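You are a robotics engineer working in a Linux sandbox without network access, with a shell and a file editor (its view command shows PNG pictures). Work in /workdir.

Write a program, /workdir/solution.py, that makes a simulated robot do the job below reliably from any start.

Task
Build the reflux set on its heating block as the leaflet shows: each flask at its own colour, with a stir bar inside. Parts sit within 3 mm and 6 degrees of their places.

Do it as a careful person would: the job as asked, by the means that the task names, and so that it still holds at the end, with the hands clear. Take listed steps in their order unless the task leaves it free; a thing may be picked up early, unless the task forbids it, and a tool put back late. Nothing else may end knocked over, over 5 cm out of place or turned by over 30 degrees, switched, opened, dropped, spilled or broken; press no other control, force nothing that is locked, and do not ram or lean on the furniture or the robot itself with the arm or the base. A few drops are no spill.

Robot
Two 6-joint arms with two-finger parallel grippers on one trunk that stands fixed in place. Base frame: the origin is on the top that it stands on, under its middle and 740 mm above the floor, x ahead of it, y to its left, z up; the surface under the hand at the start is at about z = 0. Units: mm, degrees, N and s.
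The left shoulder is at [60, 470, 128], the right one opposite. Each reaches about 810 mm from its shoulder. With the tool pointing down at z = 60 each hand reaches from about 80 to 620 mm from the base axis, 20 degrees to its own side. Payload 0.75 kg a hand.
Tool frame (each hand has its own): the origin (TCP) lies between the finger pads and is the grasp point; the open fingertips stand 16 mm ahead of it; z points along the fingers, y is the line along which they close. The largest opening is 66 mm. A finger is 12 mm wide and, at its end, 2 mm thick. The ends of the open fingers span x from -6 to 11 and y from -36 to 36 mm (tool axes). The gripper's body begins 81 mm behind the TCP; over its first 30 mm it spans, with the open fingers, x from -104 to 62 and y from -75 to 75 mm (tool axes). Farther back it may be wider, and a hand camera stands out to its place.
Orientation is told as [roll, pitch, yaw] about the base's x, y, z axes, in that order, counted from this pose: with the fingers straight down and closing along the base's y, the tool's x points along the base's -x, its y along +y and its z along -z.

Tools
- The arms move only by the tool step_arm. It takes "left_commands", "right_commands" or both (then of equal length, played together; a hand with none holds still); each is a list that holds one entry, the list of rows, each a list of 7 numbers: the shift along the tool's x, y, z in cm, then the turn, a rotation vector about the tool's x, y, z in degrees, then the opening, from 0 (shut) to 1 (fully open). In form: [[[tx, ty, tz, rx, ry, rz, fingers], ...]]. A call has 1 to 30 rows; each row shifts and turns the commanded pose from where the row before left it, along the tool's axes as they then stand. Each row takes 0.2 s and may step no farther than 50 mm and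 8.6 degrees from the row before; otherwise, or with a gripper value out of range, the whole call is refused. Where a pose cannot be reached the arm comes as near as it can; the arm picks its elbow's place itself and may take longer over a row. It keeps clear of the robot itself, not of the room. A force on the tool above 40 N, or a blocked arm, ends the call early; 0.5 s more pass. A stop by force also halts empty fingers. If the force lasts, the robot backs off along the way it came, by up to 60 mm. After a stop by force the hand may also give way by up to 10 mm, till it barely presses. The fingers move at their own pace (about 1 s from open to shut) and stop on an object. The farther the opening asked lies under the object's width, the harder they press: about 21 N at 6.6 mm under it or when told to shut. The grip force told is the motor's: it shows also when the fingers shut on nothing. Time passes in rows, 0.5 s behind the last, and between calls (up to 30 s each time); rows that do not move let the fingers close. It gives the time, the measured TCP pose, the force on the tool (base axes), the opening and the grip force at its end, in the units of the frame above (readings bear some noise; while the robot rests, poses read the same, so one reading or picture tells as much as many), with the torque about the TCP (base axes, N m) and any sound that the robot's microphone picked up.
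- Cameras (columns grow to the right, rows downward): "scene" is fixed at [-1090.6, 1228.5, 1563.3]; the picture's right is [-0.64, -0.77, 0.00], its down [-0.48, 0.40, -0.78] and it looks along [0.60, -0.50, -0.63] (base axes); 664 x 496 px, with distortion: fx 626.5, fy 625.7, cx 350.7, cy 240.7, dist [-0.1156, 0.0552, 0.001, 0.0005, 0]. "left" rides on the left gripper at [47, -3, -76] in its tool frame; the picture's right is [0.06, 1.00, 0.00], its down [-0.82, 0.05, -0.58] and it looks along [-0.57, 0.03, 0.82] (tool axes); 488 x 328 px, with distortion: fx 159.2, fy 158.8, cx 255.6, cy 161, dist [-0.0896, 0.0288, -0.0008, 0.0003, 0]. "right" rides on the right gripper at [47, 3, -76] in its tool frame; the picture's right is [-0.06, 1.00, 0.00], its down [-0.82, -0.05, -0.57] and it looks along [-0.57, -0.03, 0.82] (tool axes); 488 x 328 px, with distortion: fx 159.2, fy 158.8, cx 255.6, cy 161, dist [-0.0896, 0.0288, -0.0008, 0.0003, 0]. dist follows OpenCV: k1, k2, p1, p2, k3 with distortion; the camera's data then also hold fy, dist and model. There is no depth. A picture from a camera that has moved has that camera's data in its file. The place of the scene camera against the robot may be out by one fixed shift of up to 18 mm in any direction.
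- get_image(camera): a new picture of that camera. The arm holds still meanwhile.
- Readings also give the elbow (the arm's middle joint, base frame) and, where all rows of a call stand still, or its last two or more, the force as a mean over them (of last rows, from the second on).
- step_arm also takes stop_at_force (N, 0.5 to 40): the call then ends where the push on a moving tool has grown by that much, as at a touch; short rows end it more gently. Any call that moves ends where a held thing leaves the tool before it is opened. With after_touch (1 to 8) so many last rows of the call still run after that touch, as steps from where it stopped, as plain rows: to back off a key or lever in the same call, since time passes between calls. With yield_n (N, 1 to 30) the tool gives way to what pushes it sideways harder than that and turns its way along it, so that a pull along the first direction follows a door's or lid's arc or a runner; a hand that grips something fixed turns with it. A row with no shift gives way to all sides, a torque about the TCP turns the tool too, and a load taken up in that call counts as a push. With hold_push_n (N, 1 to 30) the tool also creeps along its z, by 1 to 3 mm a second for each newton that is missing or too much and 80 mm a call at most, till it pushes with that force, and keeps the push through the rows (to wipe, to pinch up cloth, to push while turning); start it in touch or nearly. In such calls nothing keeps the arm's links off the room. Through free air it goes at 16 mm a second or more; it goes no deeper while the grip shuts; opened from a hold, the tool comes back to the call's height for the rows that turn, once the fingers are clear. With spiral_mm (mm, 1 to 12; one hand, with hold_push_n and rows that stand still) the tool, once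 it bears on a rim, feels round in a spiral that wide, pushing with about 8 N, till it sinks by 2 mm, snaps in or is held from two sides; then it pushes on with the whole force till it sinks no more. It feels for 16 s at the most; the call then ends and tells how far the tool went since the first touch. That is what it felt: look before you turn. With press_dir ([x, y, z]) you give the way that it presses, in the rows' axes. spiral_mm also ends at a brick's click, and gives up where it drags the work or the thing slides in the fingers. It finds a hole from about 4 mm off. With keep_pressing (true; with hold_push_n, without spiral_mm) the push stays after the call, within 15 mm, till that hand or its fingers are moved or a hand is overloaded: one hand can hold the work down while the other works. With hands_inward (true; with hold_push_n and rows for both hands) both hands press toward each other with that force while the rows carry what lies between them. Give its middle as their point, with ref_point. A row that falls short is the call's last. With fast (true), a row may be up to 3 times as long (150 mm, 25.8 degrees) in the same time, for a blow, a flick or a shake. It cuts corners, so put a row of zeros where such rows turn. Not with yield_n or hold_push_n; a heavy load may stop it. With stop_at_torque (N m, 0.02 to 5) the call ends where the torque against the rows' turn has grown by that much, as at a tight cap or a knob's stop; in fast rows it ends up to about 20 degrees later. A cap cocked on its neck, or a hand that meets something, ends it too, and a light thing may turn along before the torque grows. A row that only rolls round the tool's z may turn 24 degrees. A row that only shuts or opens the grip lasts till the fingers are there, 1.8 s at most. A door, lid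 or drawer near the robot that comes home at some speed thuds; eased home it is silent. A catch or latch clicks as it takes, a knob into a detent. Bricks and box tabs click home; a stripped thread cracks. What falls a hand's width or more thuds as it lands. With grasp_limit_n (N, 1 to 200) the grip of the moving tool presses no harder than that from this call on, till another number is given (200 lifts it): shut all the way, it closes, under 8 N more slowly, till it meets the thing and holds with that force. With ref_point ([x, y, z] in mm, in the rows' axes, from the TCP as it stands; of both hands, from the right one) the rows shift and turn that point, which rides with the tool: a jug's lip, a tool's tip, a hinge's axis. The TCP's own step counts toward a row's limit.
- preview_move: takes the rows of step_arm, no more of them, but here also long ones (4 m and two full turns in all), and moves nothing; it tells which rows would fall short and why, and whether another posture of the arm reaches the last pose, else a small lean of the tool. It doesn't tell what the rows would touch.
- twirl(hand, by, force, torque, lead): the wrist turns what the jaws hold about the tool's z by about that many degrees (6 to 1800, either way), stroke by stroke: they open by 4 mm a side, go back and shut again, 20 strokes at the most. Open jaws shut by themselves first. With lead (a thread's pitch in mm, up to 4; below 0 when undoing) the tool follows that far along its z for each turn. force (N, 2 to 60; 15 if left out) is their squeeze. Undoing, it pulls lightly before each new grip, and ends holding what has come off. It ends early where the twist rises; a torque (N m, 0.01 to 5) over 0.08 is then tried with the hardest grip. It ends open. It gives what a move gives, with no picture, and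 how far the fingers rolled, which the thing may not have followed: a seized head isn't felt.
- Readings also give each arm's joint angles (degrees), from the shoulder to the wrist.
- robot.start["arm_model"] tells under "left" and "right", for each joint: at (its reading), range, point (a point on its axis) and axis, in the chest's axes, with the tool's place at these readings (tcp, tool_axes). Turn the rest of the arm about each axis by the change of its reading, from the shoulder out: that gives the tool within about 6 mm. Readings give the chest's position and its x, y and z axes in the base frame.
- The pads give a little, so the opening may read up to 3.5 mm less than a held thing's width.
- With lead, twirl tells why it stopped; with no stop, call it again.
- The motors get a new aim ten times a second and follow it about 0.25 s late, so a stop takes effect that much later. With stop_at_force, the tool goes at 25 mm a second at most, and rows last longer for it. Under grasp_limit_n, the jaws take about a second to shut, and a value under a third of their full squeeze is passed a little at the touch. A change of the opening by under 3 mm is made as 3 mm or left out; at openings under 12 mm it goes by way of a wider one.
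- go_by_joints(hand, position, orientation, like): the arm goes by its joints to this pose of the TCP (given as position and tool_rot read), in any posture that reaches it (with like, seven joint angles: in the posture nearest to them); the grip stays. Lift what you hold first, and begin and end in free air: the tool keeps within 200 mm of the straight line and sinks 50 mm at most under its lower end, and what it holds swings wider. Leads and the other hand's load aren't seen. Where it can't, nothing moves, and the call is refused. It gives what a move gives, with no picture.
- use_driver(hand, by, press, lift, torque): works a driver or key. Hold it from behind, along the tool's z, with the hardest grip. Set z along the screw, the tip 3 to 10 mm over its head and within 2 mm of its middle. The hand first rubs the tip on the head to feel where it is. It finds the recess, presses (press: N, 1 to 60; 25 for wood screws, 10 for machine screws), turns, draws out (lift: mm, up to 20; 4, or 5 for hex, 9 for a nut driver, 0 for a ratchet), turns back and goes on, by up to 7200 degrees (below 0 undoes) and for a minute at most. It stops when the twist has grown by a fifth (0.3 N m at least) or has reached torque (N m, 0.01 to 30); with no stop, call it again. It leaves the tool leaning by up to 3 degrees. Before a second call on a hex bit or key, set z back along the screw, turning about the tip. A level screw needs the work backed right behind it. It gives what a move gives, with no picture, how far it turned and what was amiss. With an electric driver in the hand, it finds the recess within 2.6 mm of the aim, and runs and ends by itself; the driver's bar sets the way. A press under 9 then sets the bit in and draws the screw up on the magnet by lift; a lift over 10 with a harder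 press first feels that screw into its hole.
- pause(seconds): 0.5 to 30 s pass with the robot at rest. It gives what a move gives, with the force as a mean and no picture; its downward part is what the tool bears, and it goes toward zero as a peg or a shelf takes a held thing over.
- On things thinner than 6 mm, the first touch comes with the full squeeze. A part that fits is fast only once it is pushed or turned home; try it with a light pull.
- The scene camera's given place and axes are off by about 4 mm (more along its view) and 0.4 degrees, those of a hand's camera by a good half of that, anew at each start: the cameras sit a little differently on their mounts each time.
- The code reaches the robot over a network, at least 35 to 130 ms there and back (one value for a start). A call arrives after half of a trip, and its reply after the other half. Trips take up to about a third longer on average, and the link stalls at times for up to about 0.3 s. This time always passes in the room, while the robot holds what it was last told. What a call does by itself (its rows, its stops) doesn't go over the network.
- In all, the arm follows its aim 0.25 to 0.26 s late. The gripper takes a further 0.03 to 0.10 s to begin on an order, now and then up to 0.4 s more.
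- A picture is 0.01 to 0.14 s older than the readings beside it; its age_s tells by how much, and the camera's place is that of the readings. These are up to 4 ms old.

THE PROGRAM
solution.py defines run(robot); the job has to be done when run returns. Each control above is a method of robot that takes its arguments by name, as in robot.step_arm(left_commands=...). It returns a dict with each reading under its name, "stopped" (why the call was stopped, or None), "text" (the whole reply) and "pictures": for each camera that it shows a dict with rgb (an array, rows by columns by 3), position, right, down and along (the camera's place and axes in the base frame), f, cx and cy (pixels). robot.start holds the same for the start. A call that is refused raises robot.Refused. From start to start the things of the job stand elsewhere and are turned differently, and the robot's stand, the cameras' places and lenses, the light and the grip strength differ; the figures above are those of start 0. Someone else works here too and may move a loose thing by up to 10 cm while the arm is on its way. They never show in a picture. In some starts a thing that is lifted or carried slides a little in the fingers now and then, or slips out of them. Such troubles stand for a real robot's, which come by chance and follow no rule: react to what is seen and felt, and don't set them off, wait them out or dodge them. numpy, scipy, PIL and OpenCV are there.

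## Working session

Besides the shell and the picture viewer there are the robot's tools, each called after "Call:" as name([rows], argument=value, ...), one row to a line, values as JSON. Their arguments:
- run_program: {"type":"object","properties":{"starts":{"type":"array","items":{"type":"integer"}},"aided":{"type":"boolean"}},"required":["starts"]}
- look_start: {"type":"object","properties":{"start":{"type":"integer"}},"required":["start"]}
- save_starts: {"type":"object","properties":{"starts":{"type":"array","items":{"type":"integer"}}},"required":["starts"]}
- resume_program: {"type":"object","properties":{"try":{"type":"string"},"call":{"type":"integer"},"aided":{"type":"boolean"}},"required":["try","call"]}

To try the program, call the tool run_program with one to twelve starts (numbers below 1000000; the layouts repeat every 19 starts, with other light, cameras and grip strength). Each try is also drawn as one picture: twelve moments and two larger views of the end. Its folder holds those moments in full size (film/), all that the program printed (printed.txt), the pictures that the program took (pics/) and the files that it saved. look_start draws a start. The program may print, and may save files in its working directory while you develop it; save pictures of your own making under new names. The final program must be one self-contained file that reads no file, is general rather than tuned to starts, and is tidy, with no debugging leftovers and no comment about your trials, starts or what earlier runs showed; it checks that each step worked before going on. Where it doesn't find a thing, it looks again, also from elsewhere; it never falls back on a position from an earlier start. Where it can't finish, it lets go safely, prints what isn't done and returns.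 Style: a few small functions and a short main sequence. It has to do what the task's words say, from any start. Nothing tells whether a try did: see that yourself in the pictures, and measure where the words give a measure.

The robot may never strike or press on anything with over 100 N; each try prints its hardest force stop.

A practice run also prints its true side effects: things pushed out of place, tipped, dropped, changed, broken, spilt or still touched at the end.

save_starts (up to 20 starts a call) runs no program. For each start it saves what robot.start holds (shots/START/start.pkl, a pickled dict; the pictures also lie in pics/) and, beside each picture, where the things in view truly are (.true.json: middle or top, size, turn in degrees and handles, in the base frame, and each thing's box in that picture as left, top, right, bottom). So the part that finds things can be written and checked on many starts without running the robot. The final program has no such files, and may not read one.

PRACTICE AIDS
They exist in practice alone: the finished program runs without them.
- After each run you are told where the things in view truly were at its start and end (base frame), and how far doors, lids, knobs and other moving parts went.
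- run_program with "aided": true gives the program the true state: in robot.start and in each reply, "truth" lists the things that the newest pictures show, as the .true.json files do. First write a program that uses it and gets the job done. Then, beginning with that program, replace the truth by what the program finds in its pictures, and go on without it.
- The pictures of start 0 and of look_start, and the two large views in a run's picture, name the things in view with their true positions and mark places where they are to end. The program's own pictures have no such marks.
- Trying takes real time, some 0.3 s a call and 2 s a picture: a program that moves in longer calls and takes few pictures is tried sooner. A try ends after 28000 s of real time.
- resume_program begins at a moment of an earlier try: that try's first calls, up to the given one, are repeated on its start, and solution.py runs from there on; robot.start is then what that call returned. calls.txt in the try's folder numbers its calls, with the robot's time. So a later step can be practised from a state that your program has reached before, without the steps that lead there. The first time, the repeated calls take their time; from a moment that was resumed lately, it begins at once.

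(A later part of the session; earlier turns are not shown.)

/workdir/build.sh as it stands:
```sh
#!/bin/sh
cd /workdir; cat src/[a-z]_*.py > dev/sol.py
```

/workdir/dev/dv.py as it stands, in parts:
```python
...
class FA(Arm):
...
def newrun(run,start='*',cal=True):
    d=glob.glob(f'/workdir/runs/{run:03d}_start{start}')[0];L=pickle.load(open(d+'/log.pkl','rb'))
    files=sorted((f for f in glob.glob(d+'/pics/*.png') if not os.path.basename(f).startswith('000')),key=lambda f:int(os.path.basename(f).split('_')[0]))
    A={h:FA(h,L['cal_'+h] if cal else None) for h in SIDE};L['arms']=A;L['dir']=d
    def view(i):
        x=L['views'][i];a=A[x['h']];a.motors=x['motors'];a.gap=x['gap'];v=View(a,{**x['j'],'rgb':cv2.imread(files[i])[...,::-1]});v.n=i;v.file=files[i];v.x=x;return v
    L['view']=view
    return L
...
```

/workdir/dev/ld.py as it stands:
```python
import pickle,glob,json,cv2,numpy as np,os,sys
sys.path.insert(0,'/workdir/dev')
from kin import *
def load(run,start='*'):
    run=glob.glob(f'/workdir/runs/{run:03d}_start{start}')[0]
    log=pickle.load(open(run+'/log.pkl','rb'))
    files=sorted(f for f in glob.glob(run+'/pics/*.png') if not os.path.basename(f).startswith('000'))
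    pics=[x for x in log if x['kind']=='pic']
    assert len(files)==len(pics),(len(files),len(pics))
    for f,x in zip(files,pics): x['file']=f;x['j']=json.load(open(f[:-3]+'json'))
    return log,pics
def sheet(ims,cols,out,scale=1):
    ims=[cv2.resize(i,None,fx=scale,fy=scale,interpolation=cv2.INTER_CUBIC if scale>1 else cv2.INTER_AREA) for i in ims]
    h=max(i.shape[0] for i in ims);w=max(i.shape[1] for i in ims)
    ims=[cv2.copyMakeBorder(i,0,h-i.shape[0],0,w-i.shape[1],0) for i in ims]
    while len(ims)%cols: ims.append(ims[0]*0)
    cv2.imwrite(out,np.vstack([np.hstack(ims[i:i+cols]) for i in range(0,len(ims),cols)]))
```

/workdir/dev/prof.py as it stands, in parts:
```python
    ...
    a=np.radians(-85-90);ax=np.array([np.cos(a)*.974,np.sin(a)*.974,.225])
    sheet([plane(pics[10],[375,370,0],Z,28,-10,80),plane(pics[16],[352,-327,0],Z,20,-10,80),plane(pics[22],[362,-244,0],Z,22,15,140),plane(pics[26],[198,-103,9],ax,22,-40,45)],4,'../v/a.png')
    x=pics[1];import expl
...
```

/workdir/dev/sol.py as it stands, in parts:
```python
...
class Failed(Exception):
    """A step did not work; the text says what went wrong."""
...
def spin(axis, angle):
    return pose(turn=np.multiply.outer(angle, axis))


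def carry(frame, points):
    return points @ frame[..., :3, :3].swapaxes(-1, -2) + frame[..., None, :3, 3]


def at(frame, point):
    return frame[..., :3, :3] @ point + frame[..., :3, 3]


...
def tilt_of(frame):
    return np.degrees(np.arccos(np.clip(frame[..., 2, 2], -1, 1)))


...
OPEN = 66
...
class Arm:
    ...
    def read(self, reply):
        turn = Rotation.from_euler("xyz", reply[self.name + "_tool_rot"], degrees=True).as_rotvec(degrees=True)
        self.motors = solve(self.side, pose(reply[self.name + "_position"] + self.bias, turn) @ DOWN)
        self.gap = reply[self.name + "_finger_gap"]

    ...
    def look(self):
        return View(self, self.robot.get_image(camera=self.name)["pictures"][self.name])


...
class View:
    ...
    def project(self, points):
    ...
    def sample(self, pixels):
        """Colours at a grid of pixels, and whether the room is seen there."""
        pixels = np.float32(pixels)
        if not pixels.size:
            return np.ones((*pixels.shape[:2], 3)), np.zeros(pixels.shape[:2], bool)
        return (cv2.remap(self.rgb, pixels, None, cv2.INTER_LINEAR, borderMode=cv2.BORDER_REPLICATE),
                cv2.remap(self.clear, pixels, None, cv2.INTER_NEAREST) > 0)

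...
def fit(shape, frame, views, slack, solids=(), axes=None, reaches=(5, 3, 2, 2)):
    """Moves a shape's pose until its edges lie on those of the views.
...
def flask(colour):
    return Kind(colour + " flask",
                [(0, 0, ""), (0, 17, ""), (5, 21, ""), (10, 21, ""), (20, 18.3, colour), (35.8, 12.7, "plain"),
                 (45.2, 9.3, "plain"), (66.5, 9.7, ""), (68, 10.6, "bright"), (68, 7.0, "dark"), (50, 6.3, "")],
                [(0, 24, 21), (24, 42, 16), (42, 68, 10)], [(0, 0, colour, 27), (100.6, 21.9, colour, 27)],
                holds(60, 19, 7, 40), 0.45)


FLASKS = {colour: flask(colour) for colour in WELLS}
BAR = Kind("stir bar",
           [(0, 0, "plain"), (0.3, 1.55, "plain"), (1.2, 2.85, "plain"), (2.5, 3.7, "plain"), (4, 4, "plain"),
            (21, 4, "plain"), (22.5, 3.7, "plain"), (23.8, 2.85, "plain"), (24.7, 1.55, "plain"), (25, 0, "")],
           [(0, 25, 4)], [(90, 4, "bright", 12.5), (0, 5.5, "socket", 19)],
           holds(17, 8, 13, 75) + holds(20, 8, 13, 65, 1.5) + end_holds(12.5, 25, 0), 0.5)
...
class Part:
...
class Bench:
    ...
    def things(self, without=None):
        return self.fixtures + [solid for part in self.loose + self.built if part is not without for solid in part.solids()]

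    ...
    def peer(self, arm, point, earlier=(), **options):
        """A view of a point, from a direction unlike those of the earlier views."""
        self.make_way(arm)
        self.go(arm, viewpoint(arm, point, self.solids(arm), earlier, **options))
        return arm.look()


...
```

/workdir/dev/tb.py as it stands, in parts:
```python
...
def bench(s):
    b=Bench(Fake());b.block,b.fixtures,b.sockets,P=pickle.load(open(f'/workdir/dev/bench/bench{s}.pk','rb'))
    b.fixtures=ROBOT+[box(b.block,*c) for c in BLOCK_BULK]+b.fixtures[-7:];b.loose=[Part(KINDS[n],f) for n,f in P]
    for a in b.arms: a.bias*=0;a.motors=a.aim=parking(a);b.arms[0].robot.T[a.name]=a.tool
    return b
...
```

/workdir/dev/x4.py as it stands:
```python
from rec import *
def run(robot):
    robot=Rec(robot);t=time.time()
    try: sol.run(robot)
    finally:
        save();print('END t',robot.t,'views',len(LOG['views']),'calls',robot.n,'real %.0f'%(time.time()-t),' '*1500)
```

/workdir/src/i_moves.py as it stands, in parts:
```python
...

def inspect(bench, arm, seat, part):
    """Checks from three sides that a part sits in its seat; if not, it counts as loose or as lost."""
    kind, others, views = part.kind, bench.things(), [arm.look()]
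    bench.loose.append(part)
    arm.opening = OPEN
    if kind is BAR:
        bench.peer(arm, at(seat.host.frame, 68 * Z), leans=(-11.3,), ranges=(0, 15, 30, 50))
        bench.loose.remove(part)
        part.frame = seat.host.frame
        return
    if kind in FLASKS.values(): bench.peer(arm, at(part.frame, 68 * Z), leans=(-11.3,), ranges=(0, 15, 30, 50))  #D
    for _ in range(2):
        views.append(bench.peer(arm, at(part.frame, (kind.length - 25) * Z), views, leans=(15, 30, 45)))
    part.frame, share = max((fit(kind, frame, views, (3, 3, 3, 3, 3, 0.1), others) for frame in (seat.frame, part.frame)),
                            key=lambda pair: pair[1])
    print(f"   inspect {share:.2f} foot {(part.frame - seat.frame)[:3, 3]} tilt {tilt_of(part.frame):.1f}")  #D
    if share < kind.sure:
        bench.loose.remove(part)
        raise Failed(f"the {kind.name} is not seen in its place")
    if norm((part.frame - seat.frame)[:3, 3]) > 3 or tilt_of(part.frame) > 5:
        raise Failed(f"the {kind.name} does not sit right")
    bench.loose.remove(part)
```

View /workdir/start0/pics/000_scene.png

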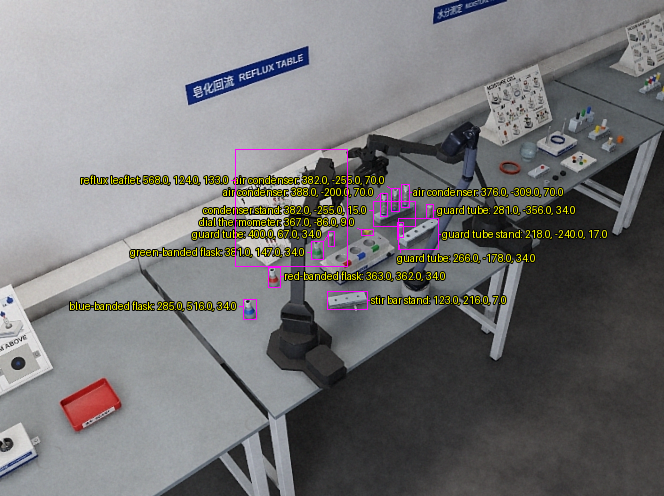

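```bash
cd /workdir; cat > final.sh <<'E'
#!/bin/sh
cd /workdir; cat src/[a-z]_*.py | grep -v '#D$' > dev/final.py; python3 -c "import ast;ast.parse(open('/workdir/dev/final.py').read())"; wc -l dev/final.py
E
chmod +x final.sh; ./final.sh; for s in 209 210 211; do echo == $s; grep -v "^  loose" runs/016_start$s/printed.txt | cut -c1-150 | grep -E "Trying|inspect|left \[|^[0-9]|again|aside|END|last"; done; ls runs/016_start213
```

```text
1254 dev/final.py
== 209
233 red flask left [361.75 361.75  33.13] view 60 call 140
   last 0.79 err [ 0.2   0.16 -0.14] [-0.03 -0.05  0.1 ] gap 17.8
   host 0.81 moved [ 0.07 -0.19 -0.13] left [-1.84 -2.17  0.18  0.  ]
   inspect 0.70 foot [-0.99 -1.1  -0.1 ] tilt 0.1
328 blue flask left [283.69 515.88  33.2 ] view 71 call 186
   last 0.84 err [ 0.24 -0.21 -0.  ] [-0.22 -0.25 -0.12] gap 18.2
   host 0.91 moved [ 0.26 -0.13 -0.  ] left [ 1.86 -1.94  0.49  0.  ]
   inspect 0.72 foot [ 1.02 -1.05 -0.15] tilt 0.2
407 green flask left [379.46 146.53  32.89] view 82 call 234
   last 0.82 err [-1.36  1.76  0.23] [-0.19 -0.15  0.18] gap 18.1
   host 0.97 moved [ 0.09  0.12 -0.15] left [ 1.23 -1.95  0.14  0.  ]
   inspect 0.70 foot [ 1.04 -0.81 -0.29] tilt 0.1
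477 stir bar left [310.31 270.15   4.1 ] view 93 call 281
   last 0.85 err [-0.02  0.14 -0.16] [ 0.01 -0.23  0.06] gap 6.6
   host 0.71 moved [-0.16 -0.16  0.13] left [0.23 0.52 0.34 0.  ]
544 stir bar left [ 72.75 217.63   3.84] view 102 call 320
   last 0.88 err [-1.03  0.61 -0.68] [-0.51 -0.12 -0.27] gap 6.6
   host 0.59 moved [0.41 0.37 0.12] left [ 0.26  0.43 -0.04  0.  ]
602 stir bar left [230.21 375.42   4.12] view 111 call 357
   last 0.93 err [-0.39  0.2  -0.05] [ 0.03 -0.44  0.1 ] gap 6.6
   host 0.78 moved [-0.22 -0.35 -0.21] left [-1.32 -0.27 -0.79  0.  ]
668 thermometer right [364.3  -87.05   8.41] view 119 call 393
   last 0.76 err [-0.22  0.12  0.1 ] [-0.44 -0.18  0.33] gap 26.5
   host 0.80 moved [-0.33 -0.3  -0.07] left [ 2.11 -0.26 22.84  0.  ]
   host 0.82 moved [-0.37 -0.32 -0.07] left [-1.07  1.83 21.88  0.  ]
   host 0.83 moved [-0.38 -0.32 -0.1 ] left [-0.02  0.92 -0.04  0.  ]
   inspect 0.72 foot [-0.5   0.82  0.62] tilt 0.8
774 condenser right [ 385.35 -201.06   68.99] view 133 call 462
   last 0.45 err [ 1.06 -0.32  0.15] [ 0.04 -0.47 -0.02] gap 26.5
   host 0.61 moved [-0.51 -0.12 -0.31] left [0.79 2.23 0.82 0.  ]
   inspect 0.73 foot [-0.2   1.13 -0.08] tilt 0.2
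838 condenser right [ 379.45 -255.54   69.31] view 143 call 506
   last 0.42 err [-0.9  -0.06 -0.87] [-0.14 -0.08  0.16] gap 26.5
   host 0.61 moved [ 0.03  0.33 -0.09] left [-0.33  2.42  0.45  0.  ]
   inspect 0.67 foot [-0.34  2.43  0.1 ] tilt 0.3
912 condenser right [ 373.39 -310.41   69.15] view 153 call 554
   last 0.60 err [ 0.03 -0.38  0.49] [-0.24 -0.34  0.16] gap 26.5
   host 0.71 moved [-0.07 -0.21  0.02] left [-1.2   1.55  0.78  0.  ]
   inspect 0.66 foot [-1.03  0.6   0.51] tilt 0.3
973 guard tube right [397.75  66.36  33.98] view 163 call 598
   last 0.63 err [-1.6 -0.5  0.2] [-0.21 -1.1   0.06] gap 20.4
   host 0.69 moved [-0.14  0.07  0.25] left [-0.65  2.07  0.23  0.  ]
   inspect 0.69 foot [0.96 2.33 0.47] tilt 3.5
1035 guard tube right [ 277.87 -356.45   34.87] view 173 call 642
   last 0.73 err [ 0.21 -0.04  0.44] [ 0.13 -0.67  0.27] gap 20.4
   host 0.65 moved [-0.01  0.43  0.09] left [0.41 0.89 0.31 0.  ]
   inspect 0.64 foot [0.16 1.73 0.17] tilt 1.8
1106 guard tube right [ 263.24 -178.53   34.42] view 183 call 689
   last 0.72 err [ 0.45 -0.18  0.3 ] [-0.1  -0.76  0.21] gap 20.4
   host 0.68 moved [-0.07  0.01 -0.16] left [-0.32 -0.81 -0.31  0.  ]
   inspect 0.71 foot [ 0.3   1.16 -0.47] tilt 1.0
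END t 1178.7 views 193 calls 738 real 547                                                                                                             
== 210
249 red flask left [292.84 274.34  33.06] view 65 call 159
   last 0.75 err [0.21 0.5  0.1 ] [-0.33  0.17 -0.11] gap 17.9
   host 0.80 moved [-0.07 -0.09 -0.02] left [-0.48 -2.36 -0.1   0.  ]
   inspect 0.68 foot [ 0.11 -0.95  0.07] tilt 0.1
340 blue flask left [251.64 369.23  33.25] view 76 call 205
   last 0.63 err [-0.43 -0.2   0.13] [-0.32 -0.51 -0.  ] gap 17.9
   host 0.86 moved [0.12 0.   0.04] left [ 0.74 -1.86 -0.13  0.  ]
   inspect 0.68 foot [ 0.93 -1.12 -0.03] tilt 0.1
404 green flask left [397.49 142.08  32.96] view 87 call 252
   last 0.77 err [-0.86  0.48 -0.21] [ 0.16 -0.09  0.02] gap 18.2
   host 0.87 moved [0.17 0.19 0.2 ] left [-0.15 -1.49  0.85  0.  ]
   inspect 0.65 foot [ 0.85 -0.88 -0.19] tilt 0.0
468 stir bar left [309.83 384.19   4.16] view 98 call 299
   last 0.80 err [0.68 0.43 0.28] [ 0.19 -0.24 -0.15] gap 6.4
   host 0.66 moved [ 0.05 -0.24  0.11] left [ 0.76 -0.37  0.87  0.  ]
527 stir bar left [ 14.47 223.88   3.51] view 107 call 335
   last 0.88 err [-0.49  0.42 -0.35] [ 0.05 -0.14  0.09] gap 6.7
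   host 0.50 moved [ 0.08 -0.25  0.1 ] left [-0.81 -0.57 -0.48  0.  ]
585 stir bar left [226.79 218.89   4.49] view 116 call 371
   last 0.88 err [-0.1  -0.62 -0.71] [-0.24 -0.21 -0.45] gap 6.4
   host 0.56 moved [0.56 0.11 0.51] left [ 0.52 -0.23  1.07  0.  ]
646 thermometer right [ 391.17 -100.5     6.93] view 125 call 409
   last 0.59 err [-0.11 -0.89 -1.94] [ 0.05 -0.13 -0.38] gap 25.8
   host 0.91 moved [-0.07 -0.28  0.4 ] left [ 2.41  2.61 -0.04  0.  ]
   inspect 0.61 foot [ 0.88 -0.22  0.8 ] tilt 1.6
719 condenser right [ 288.61 -145.93   69.01] view 134 call 454
   last 0.47 err [0.35 0.35 0.61] [0.04 0.32 0.13] gap 26.3
   host 0.61 moved [ 0.63 -0.18  0.3 ] left [1.31 2.23 0.39 0.  ]
   inspect 0.80 foot [0.76 1.38 0.08] tilt 0.1
779 condenser right [ 291.87 -200.99   69.19] view 144 call 497
   last 0.45 err [ 0.93 -0.29 -0.03] [ 0.07 -0.12 -0.11] gap 26.6
   host 0.64 moved [ 0.19 -0.1   0.26] left [ 2.51  3.15 -0.35  0.  ]
   inspect 0.72 foot [0.45 0.25 0.49] tilt 0.3
849 condenser right [ 295.63 -255.6    69.3 ] view 154 call 543
   last 0.75 err [ 0.67 -0.2   0.32] [0.22 0.15 0.1 ] gap 26.6
   host 0.63 moved [0.17 0.23 0.35] left [-0.68  2.33  0.3   0.  ]
   inspect 0.58 foot [-0.63  1.04  0.37] tilt 0.6
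909 guard tube right [  76.03 -184.3    34.9 ] view 164 call 588
   last 0.80 err [0.26 0.07 0.53] [ 0.09 -0.39 -0.25] gap 20.4
   host 0.65 moved [-0.19 -0.02  0.29] left [0.87 1.46 0.56 0.  ]
   inspect 0.68 foot [ 0.49  2.06 -0.22] tilt 2.7
976 guard tube right [ 324.78 -351.36   34.6 ] view 174 call 636
   last 0.73 err [-0.45  0.48 -0.24] [ 0.12 -0.04  0.21] gap 20.4
   host 0.67 moved [ 0.15 -0.11  0.21] left [-0.83  2.99  0.06  0.  ]
   inspect 0.58 foot [ 0.35  3.35 -0.36] tilt 2.4
Trying again, since the guard tube does not sit right.
1038 guard tube right [211.89  66.15 229.07] view 184 call 681
   last 0.65 err [ 1.02 -1.16  0.23] [-0.12 -0.2   0.1 ] gap 20.4
   host 0.66 moved [-0.23  1.67  0.02] left [0.7  1.44 0.12 0.  ]
   inspect 0.62 foot [ 1.39  2.54 -0.26] tilt 2.7
1098 guard tube right [  63.98 -254.73   34.29] view 194 call 726
   last 0.80 err [0.12 0.33 0.23] [-0.08  0.02 -0.21] gap 20.4
   host 0.53 moved [ 0.03 -0.1   0.1 ] left [ 3.39  1.96 -0.41  0.  ]
   inspect 0.67 foot [0.23 0.94 0.81] tilt 1.2
END t 1167.4 views 204 calls 773 real 554                                                                                                             
== 211
242 red flask left [359.13 341.6   33.04] view 63 call 147
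   last 0.73 err [ 0.29  0.26 -0.54] [-0.15 -0.39 -0.54] gap 18.0
   host 0.85 moved [ 0.18 -0.14  0.44] left [-1.51 -1.56  0.44  0.  ]
   inspect 0.62 foot [-1.2  -0.9   0.48] tilt 0.3
337 blue flask left [434.14 433.39  32.83] view 74 call 193
   last 0.74 err [ 0.29  0.03 -0.27] [-0.05  0.2   0.02] gap 17.8
   host 0.87 moved [0.15 0.35 0.07] left [ 1.78 -1.77 -0.2   0.  ]
   inspect 0.76 foot [ 0.27 -0.48  0.39] tilt 0.5
406 green flask left [473.11 183.11  33.15] view 85 call 240
   last 0.78 err [-1.1  -1.09 -0.51] [ 0.03  0.12 -0.43] gap 18.0
   host 0.86 moved [0.38 0.48 0.24] left [ 1.46 -0.69  0.38  0.  ]
   inspect 0.69 foot [ 1.52 -0.53  0.03] tilt 0.1
468 stir bar left [156.71 123.8    3.48] view 96 call 285
   last 0.82 err [-0.36  0.67  0.62] [-0.07  0.15  0.29] gap 6.8
   host 0.47 moved [-0.41  1.1  -0.35] left [ 0.02  0.9  -0.22  0.  ]
532 stir bar left [253.69 394.63  16.35] view 105 call 324
   last 0.42 err [0.9  0.38 0.07] [-0.2   0.26  0.08] gap 6.8
   host 0.67 moved [ 0.24  0.2  -0.11] left [-0.55  0.41  1.18  0.  ]
590 stir bar left [111.85 283.22   4.35] view 114 call 361
   last 0.88 err [-0.52  0.74  0.39] [-0.02  0.12  0.5 ] gap 6.4
   host 0.88 moved [ 0.01  0.7  -0.18] left [-0.04 -1.81  0.76  0.  ]
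653 thermometer right [386.1  -81.9    8.28] view 123 call 400
   last 0.76 err [-0.88 -0.65  0.66] [ 0.16  0.19 -0.08] gap 26.6
   host 0.91 moved [-0.17 -0.05  0.01] left [ 0.16  1.88 23.39  0.  ]
   host 0.91 moved [-0.14 -0.11 -0.04] left [ 1.03  1.07 23.78  0.  ]
   host 0.92 moved [-0.11 -0.07 -0.07] left [0.51 0.65 0.9  0.  ]
   inspect 0.80 foot [1.   0.62 0.19] tilt 0.7
753 condenser left [472.86 -50.78  69.05] view 137 call 468
   last 0.42 err [-2.   -0.72 -0.29] [ 0.28 -0.93 -0.11] gap 26.8
   host 0.56 moved [ 0.41  0.11 -0.  ] left [-0.6  -0.18 -0.23  0.  ]
   inspect 0.69 foot [0.92 1.2  0.07] tilt 0.5
819 condenser right [ 434.23 -153.8    69.36] view 147 call 510
   last 0.72 err [-0.19 -0.5  -0.35] [ 0.33 -0.08 -0.16] gap 26.8
   host 0.62 moved [ 0.78 -0.62 -0.53] left [ 0.52  2.34 24.05  0.  ]
   host 0.61 moved [ 0.77 -0.64 -0.51] left [ 1.6   2.   24.22  0.  ]
   host 0.58 moved [ 0.79 -0.65 -0.55] left [-0.5   2.28  1.37  0.  ]
   inspect 0.61 foot [ 0.41  1.73 -0.6 ] tilt 0.4
907 condenser right [ 454.17 -102.43   69.07] view 161 call 573
   last 0.40 err [0.66 0.08 0.47] [-0.38  0.27  0.16] gap 26.6
   host 0.66 moved [-0.57 -0.32 -0.44] left [1.38 2.32 0.28 0.  ]
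   inspect 0.75 foot [-0.58  1.01  0.12] tilt 0.0
971 guard tube right [477.13  99.53  34.13] view 171 call 618
   last 0.85 err [1.41 0.17 0.16] [-0.66 -0.34 -0.12] gap 20.4
   host 0.61 moved [-0.16 -0.65 -0.44] left [-0.29 -0.28 -0.71  0.  ]
   inspect 0.74 foot [ 0.81  2.35 -0.76] tilt 3.1
1028 guard tube right [ 245.97 -139.31   34.24] view 181 call 661
   last 0.65 err [ 1.07 -1.04 -0.76] [ 0.08 -0.63  0.07] gap 20.4
   host 0.66 moved [ 0.17  0.29 -0.21] left [-0.45  1.6   0.25  0.  ]
   inspect 0.72 foot [ 1.34  1.76 -0.03] tilt 2.4
1088 guard tube right [ 218.63 -247.67   35.25] view 191 call 703
   last 0.72 err [-0.17 -0.39 -0.19] [-0.09 -0.67 -0.27] gap 20.6
   host 0.61 moved [ 0.4   0.51 -0.26] left [0.92 2.7  1.1  0.  ]
   inspect 0.76 foot [ 1.37  1.65 -0.76] tilt 1.8
END t 1157.1 views 201 calls 749 real 543                                                                                                             
calls.txt
film
film.png
log.pkl
pics
printed.txt
solution.py
```

```bash
cd /workdir/dev; cat > chk.py <<'E'
"end state per aided run from the truth seen in its views"
import sys,glob,pickle,numpy as np
np.set_printoptions(precision=1,suppress=True,linewidth=190)
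for d in sorted(glob.glob('/workdir/runs/%03d_start*'%int(sys.argv[1]))):
    L=pickle.load(open(d+'/log.pkl','rb'))
    print(d)
    x=L['views'][-1]
    for t in x['truth']: print('  ',t)
    break
E
python3 chk.py 16 | cut -c1-260; cat ../runs/016_start213/calls.txt | tail -5 | cut -c1-200; cat ../runs/016_start213/solution.py
```

```text
/workdir/runs/016_start209
   {'name': 'red-banded flask', 'centre': [257.0, 130.0, 81.0], 'size': [42.0, 42.0, 68.0], 'yaw': 102.0, 'tilt': 0, 'foot_top_z': [47.0, 115.0]}
   {'name': 'short stir bar', 'centre': [257.0, -6.0, 63.0], 'size': [8.0, 8.0, 25.0], 'yaw': 27.0, 'tilt': 0, 'foot_top_z': [50.0, 75.0]}
   {'name': 'air condenser', 'centre': [257.0, 130.0, 155.0], 'size': [28.0, 28.0, 120.0], 'yaw': 11.0, 'tilt': 0, 'foot_top_z': [95.0, 215.0]}
   {'name': 'guard tube', 'centre': [259.0, -6.0, 229.0], 'size': [22.0, 22.0, 68.0], 'yaw': -159.0, 'tilt': 0, 'foot_top_z': [195.0, 263.0]}
   {'name': 'blue-banded flask', 'centre': [258.0, 63.0, 81.0], 'size': [42.0, 42.0, 68.0], 'yaw': -22.0, 'tilt': 0, 'foot_top_z': [47.0, 115.0]}
   {'name': 'short stir bar', 'centre': [259.0, 131.0, 63.0], 'size': [8.0, 8.0, 25.0], 'yaw': -175.0, 'tilt': 180, 'foot_top_z': [50.0, 75.0]}
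   {'name': 'air condenser', 'centre': [258.0, 63.0, 155.0], 'size': [28.0, 28.0, 120.0], 'yaw': -4.0, 'tilt': 0, 'foot_top_z': [95.0, 215.0]}
   {'name': 'guard tube', 'centre': [257.0, 130.0, 229.0], 'size': [22.0, 22.0, 68.0], 'yaw': 147.0, 'tilt': 0, 'foot_top_z': [195.0, 263.0]}
   {'name': 'green-banded flask', 'centre': [259.0, -6.0, 81.0], 'size': [42.0, 42.0, 68.0], 'yaw': -123.0, 'tilt': 0, 'foot_top_z': [47.0, 115.0]}
   {'name': 'short stir bar', 'centre': [260.0, 64.0, 54.0], 'size': [8.0, 8.0, 25.0], 'yaw': 88.0, 'tilt': 90, 'foot_top_z': [49.0, 59.0]}
   {'name': 'air condenser', 'centre': [259.0, -6.0, 155.0], 'size': [28.0, 28.0, 120.0], 'yaw': -100.0, 'tilt': 0, 'foot_top_z': [95.0, 215.0]}
   {'name': 'guard tube', 'centre': [258.0, 64.0, 229.0], 'size': [22.0, 22.0, 68.0], 'yaw': -59.0, 'tilt': 0, 'foot_top_z': [195.0, 263.0]}
   {'name': 'dial thermometer', 'centre': [258.0, -58.0, 69.0], 'size': [28.0, 28.0, 61.0], 'yaw': -124.0, 'tilt': 0, 'foot_top_z': [38.0, 99.0]}
   {'name': 'guard tube stand', 'centre': [218.0, -240.0, 17.0], 'size': [188.0, 56.0, 34.0], 'yaw': -90.0, 'tilt': 0, 'foot_top_z': [0.0, 34.0]}
   {'name': 'stir bar stand', 'centre': [123.0, 216.0, 7.0], 'size': [132.0, 56.0, 14.0], 'yaw': -116.0, 'tilt': 0, 'foot_top_z': [0.0, 14.0]}
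   {'name': 'condenser stand', 'centre': [382.0, -255.0, 15.0], 'size': [177.0, 56.0, 30.0], 'yaw': -97.0, 'tilt': 0, 'foot_top_z': [0.0, 30.0]}
894 1373.0 s step_arm
895 1374.6 s step_arm
896 1374.6 s get_image
897 1376.2 s step_arm
898 1381.2 s step_arm
import sys
sys.path.insert(0,'/workdir/dev')
from x4 import run
```

View /workdir/runs/016_start213/film.png

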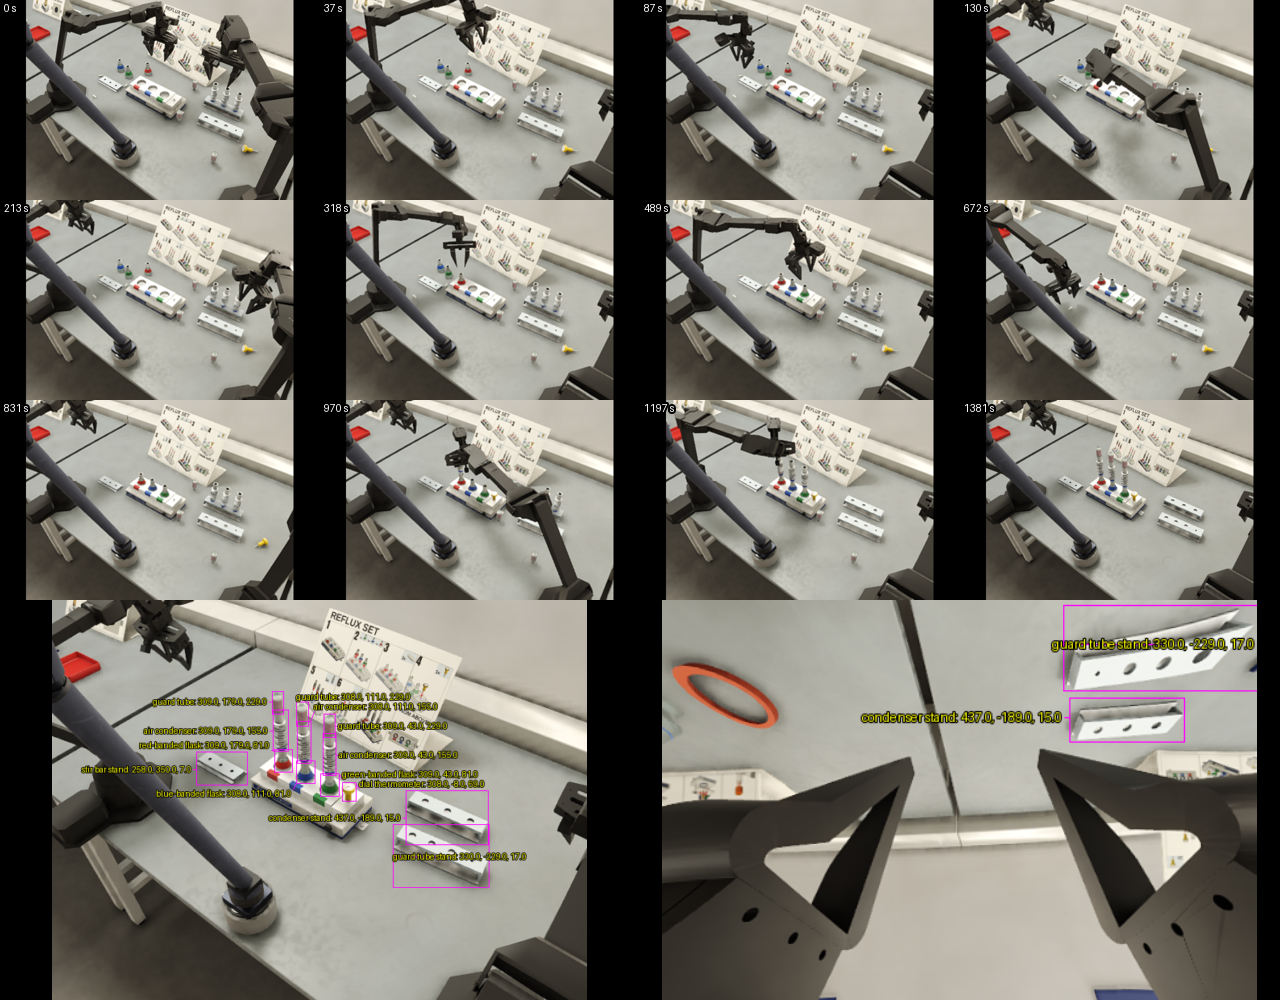

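```bash
cd /workdir/dev; rm -f ../v/*.png; cat > t.py <<'E'
from dv import *
rows=[]
for s in (209,210,211,213):
    L=newrun(16,s);fl=[f for n,f in L['built'] if 'flask' in n];ims=[]
    for i,x in enumerate(L['views']):
        if x['load'] or i<55: continue
        v=L['view'](i)
        for k,f in enumerate(fl):
            d=v.camera[:3,3]-at(f,68*Z)
            if norm(d[:2])<8 and d[2]<140 and i<135:
                c=v.project(at(f,10*Z)[None])[0];o=cv2.getRectSubPix(np.uint8(np.clip(v.rgb[...,::-1]*120,0,255)),(52,52),tuple(map(float,c)))
                o=cv2.resize(o,None,fx=4,fy=4,interpolation=cv2.INTER_CUBIC)
                b=[t for t in x['truth'] if 'bar' in t['name'] and 'stand' not in t['name'] and t['centre'][2]>45 and norm(np.subtract(t['centre'][:2],f[:2,3]))<25]
                cv2.putText(o,f"{i} {d[2]:.0f} {b[0]['tilt'] if b else '-'}",(2,14),0,.5,(0,255,255),1);ims.append((k,i,o));print(s,k,i,d,[t['centre'] for t in b])
    ims=[o for _,_,o in sorted(ims,key=lambda a:a[:2])][:6];ims+=[ims[0]*0]*(6-len(ims));rows.append(np.hstack(ims))
cv2.imwrite('../v/a.png',np.vstack(rows))
E
python3 t.py
```

```text
209 0 68 [  1.71   1.09 131.16] []
209 1 79 [  1.06  -2.25 128.95] []
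209 2 90 [  2.93  -0.74 130.62] []
209 0 101 [  1.31   0.48 128.46] [[259.0, 131.0, 63.0]]
209 1 110 [ -0.34   2.1  129.84] [[265.0, 60.0, 62.0]]
209 2 118 [  1.51   0.13 129.4 ] [[258.0, -7.0, 63.0]]
210 0 73 [ -0.45   1.16 124.99] []
210 1 84 [ -0.69   2.33 124.99] []
210 2 95 [ -1.02   2.71 125.63] []
210 0 106 [  0.3    1.58 127.11] [[200.0, 127.0, 54.0]]
210 1 115 [  2.23  -0.4  125.61] [[208.0, 58.0, 54.0]]
210 2 124 [  0.11   2.63 126.95] [[210.0, -9.0, 54.0]]
211 0 71 [  1.02   1.6  126.89] []
211 1 82 [  4.36  -0.31 124.48] []
211 2 93 [  0.74  -0.87 125.41] []
211 0 104 [ -1.11   0.4  126.46] [[302.0, 180.0, 54.0]]
211 1 113 [  2.51   0.11 126.3 ] [[306.0, 110.0, 54.0]]
211 2 122 [  1.44  -0.09 127.04] [[303.0, 43.0, 54.0]]
213 0 72 [  2.5    0.77 131.69] []
213 1 87 [  1.96   3.25 131.84] []
213 2 100 [  3.9   -2.59 130.85] []
213 0 111 [  1.95  -3.81 131.52] [[308.0, 181.0, 63.0]]
213 1 120 [  0.99  -1.39 131.08] [[304.0, 108.0, 54.0]]
213 2 132 [ -1.26  -1.99 131.94] [[309.0, 42.0, 54.0]]
```

View /workdir/v/a.png

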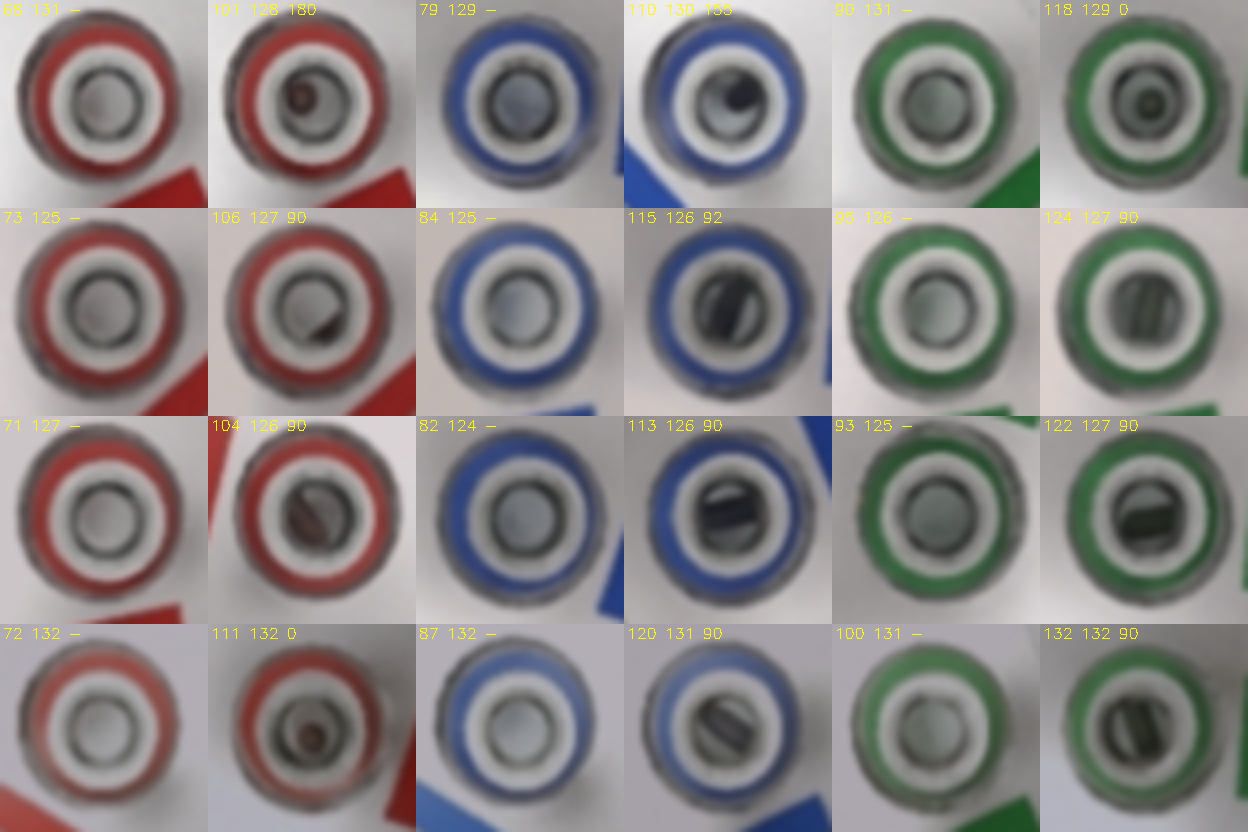

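```bash
cd /workdir/dev; cat > t.py <<'E'
from dv import *
def floor_shade(view, flask):
    frame = fit(flask.kind, flask.frame, [view], (2, 2, 0.3, 0.1, 0.1, 0.1))[0]
    rings = carry(spin(Z, np.arange(0, 360, 15)), np.array([(8.8, 0, 68)] + [(r, 0, 48) for r in (0,1.5, 3, 4.2)]))
    level = view.sample(view.project(carry(frame, rings.reshape(-1,3)).reshape(rings.shape)))[0].mean(2)
    f=level[:,1:]
    return f.min()/np.median(level[:,0]), np.percentile(f,10)/np.median(level[:,0]), f.min()/f.max()
for s in (209,210,211,213):
    L=newrun(16,s);fl=[(n,f) for n,f in L['built'] if 'flask' in n];out={}
    for i,x in enumerate(L['views']):
        if x['load'] or i<55: continue
        v=L['view'](i)
        for k,(n,f) in enumerate(fl):
            d=v.camera[:3,3]-at(f,68*Z)
            if norm(d[:2])<8 and d[2]<140 and i<135:
                out.setdefault(k,[]).append(floor_shade(v,Part(FLASKS[n.split()[0]],f)))
    for k,o in out.items(): print(s,k,np.array(o).ravel(),np.divide(o[1],o[0]))
E
python3 t.py
```

```text
209 0 [0.63 0.68 0.71 0.27 0.31 0.35] [0.43 0.46 0.49]
209 1 [0.59 0.61 0.73 0.2  0.22 0.25] [0.35 0.36 0.34]
209 2 [0.53 0.56 0.68 0.27 0.32 0.37] [0.51 0.57 0.55]
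210 0 [0.68 0.73 0.76 0.36 0.69 0.41] [0.54 0.96 0.54]
210 1 [0.62 0.67 0.67 0.24 0.27 0.3 ] [0.38 0.4  0.45]
210 2 [0.54 0.6  0.62 0.33 0.34 0.69] [0.6  0.57 1.11]
211 0 [0.71 0.75 0.77 0.3  0.33 0.49] [0.43 0.44 0.64]
211 1 [0.68 0.73 0.77 0.21 0.23 0.35] [0.31 0.31 0.46]
211 2 [0.59 0.6  0.78 0.21 0.23 0.29] [0.35 0.38 0.37]
213 0 [0.76 0.8  0.79 0.33 0.38 0.39] [0.44 0.48 0.5 ]
213 1 [0.72 0.76 0.77 0.34 0.39 0.47] [0.48 0.51 0.61]
213 2 [0.65 0.67 0.73 0.25 0.28 0.32] [0.39 0.43 0.45]
```

```bash
cd /workdir; python3 - <<'E'
import re
p='src/i_moves.py';s=open(p).read()
i=s.index('def inspect(')
s=s[:i]+'''def shows_bar(bench, arm, flask):
    """Whether a stir bar shows as a dark spot on a flask's floor, seen down the neck from above or a little aslant."""
    rings = carry(spin(Z, np.arange(0, 360, 15)), np.array([(8.8, 0, 68), *((r, 0, 48) for r in (0, 1.5, 3, 4.2))]))
    out = []  #D
    for aside in ((0, 0), (17, 0), (0, 17), (-17, 0), (0, -17)):
        view = bench.peer(arm, at(flask.frame, (*aside, 68)), leans=(-11.3,), ranges=(50,))
        frame = fit(flask.kind, flask.frame, [view], (2, 2, 0.3, 0.1, 0.1, 0.1))[0]
        level = view.sample(view.project(carry(frame, rings)))[0].mean(2)
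        out.append(level[:, 1:].min() / np.median(level[:, 0]))  #D
        if len(out) < 5: continue  #D
        print("   shades", np.array(out))  #D
        return min(out) < 0.45  #D
        if level[:, 1:].min() < 0.45 * np.median(level[:, 0]):
            return True
    return False


def inspect(bench, arm, seat, part):
    """Checks from three sides that a part sits in its seat; if not, it counts as loose or as lost."""
    kind, others, views = part.kind, bench.things(), [arm.look()]
    arm.opening = OPEN
    if kind is BAR:
        part.frame = seat.host.frame
        if not shows_bar(bench, arm, seat.host):
            raise Failed("the stir bar is not seen in the flask")
        return
    bench.loose.append(part)
    if kind in FLASKS.values(): shows_bar(bench, arm, part)  #D
    for _ in range(2):
        views.append(bench.peer(arm, at(part.frame, (kind.length - 25) * Z), views, leans=(15, 30, 45)))
    part.frame, share = max((fit(kind, frame, views, (3, 3, 3, 3, 3, 0.1), others) for frame in (seat.frame, part.frame)),
                            key=lambda pair: pair[1])
    error = (part.frame - seat.frame)[:3, 3]
    print(f"   inspect {share:.2f} foot {error} tilt {tilt_of(part.frame):.1f}")  #D
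    if share < kind.sure:
        bench.loose.remove(part)
        raise Failed(f"the {kind.name} is not seen in its place")
    if abs(error[2]) > 3 or norm(error) > 6 or tilt_of(part.frame) > 6:
        raise Failed(f"the {kind.name} does not sit right")
    bench.loose.remove(part)
'''
open(p,'w').write(s)
E
./build.sh; cd dev; python3 -c "import sol"
```

```text
(no output)
```

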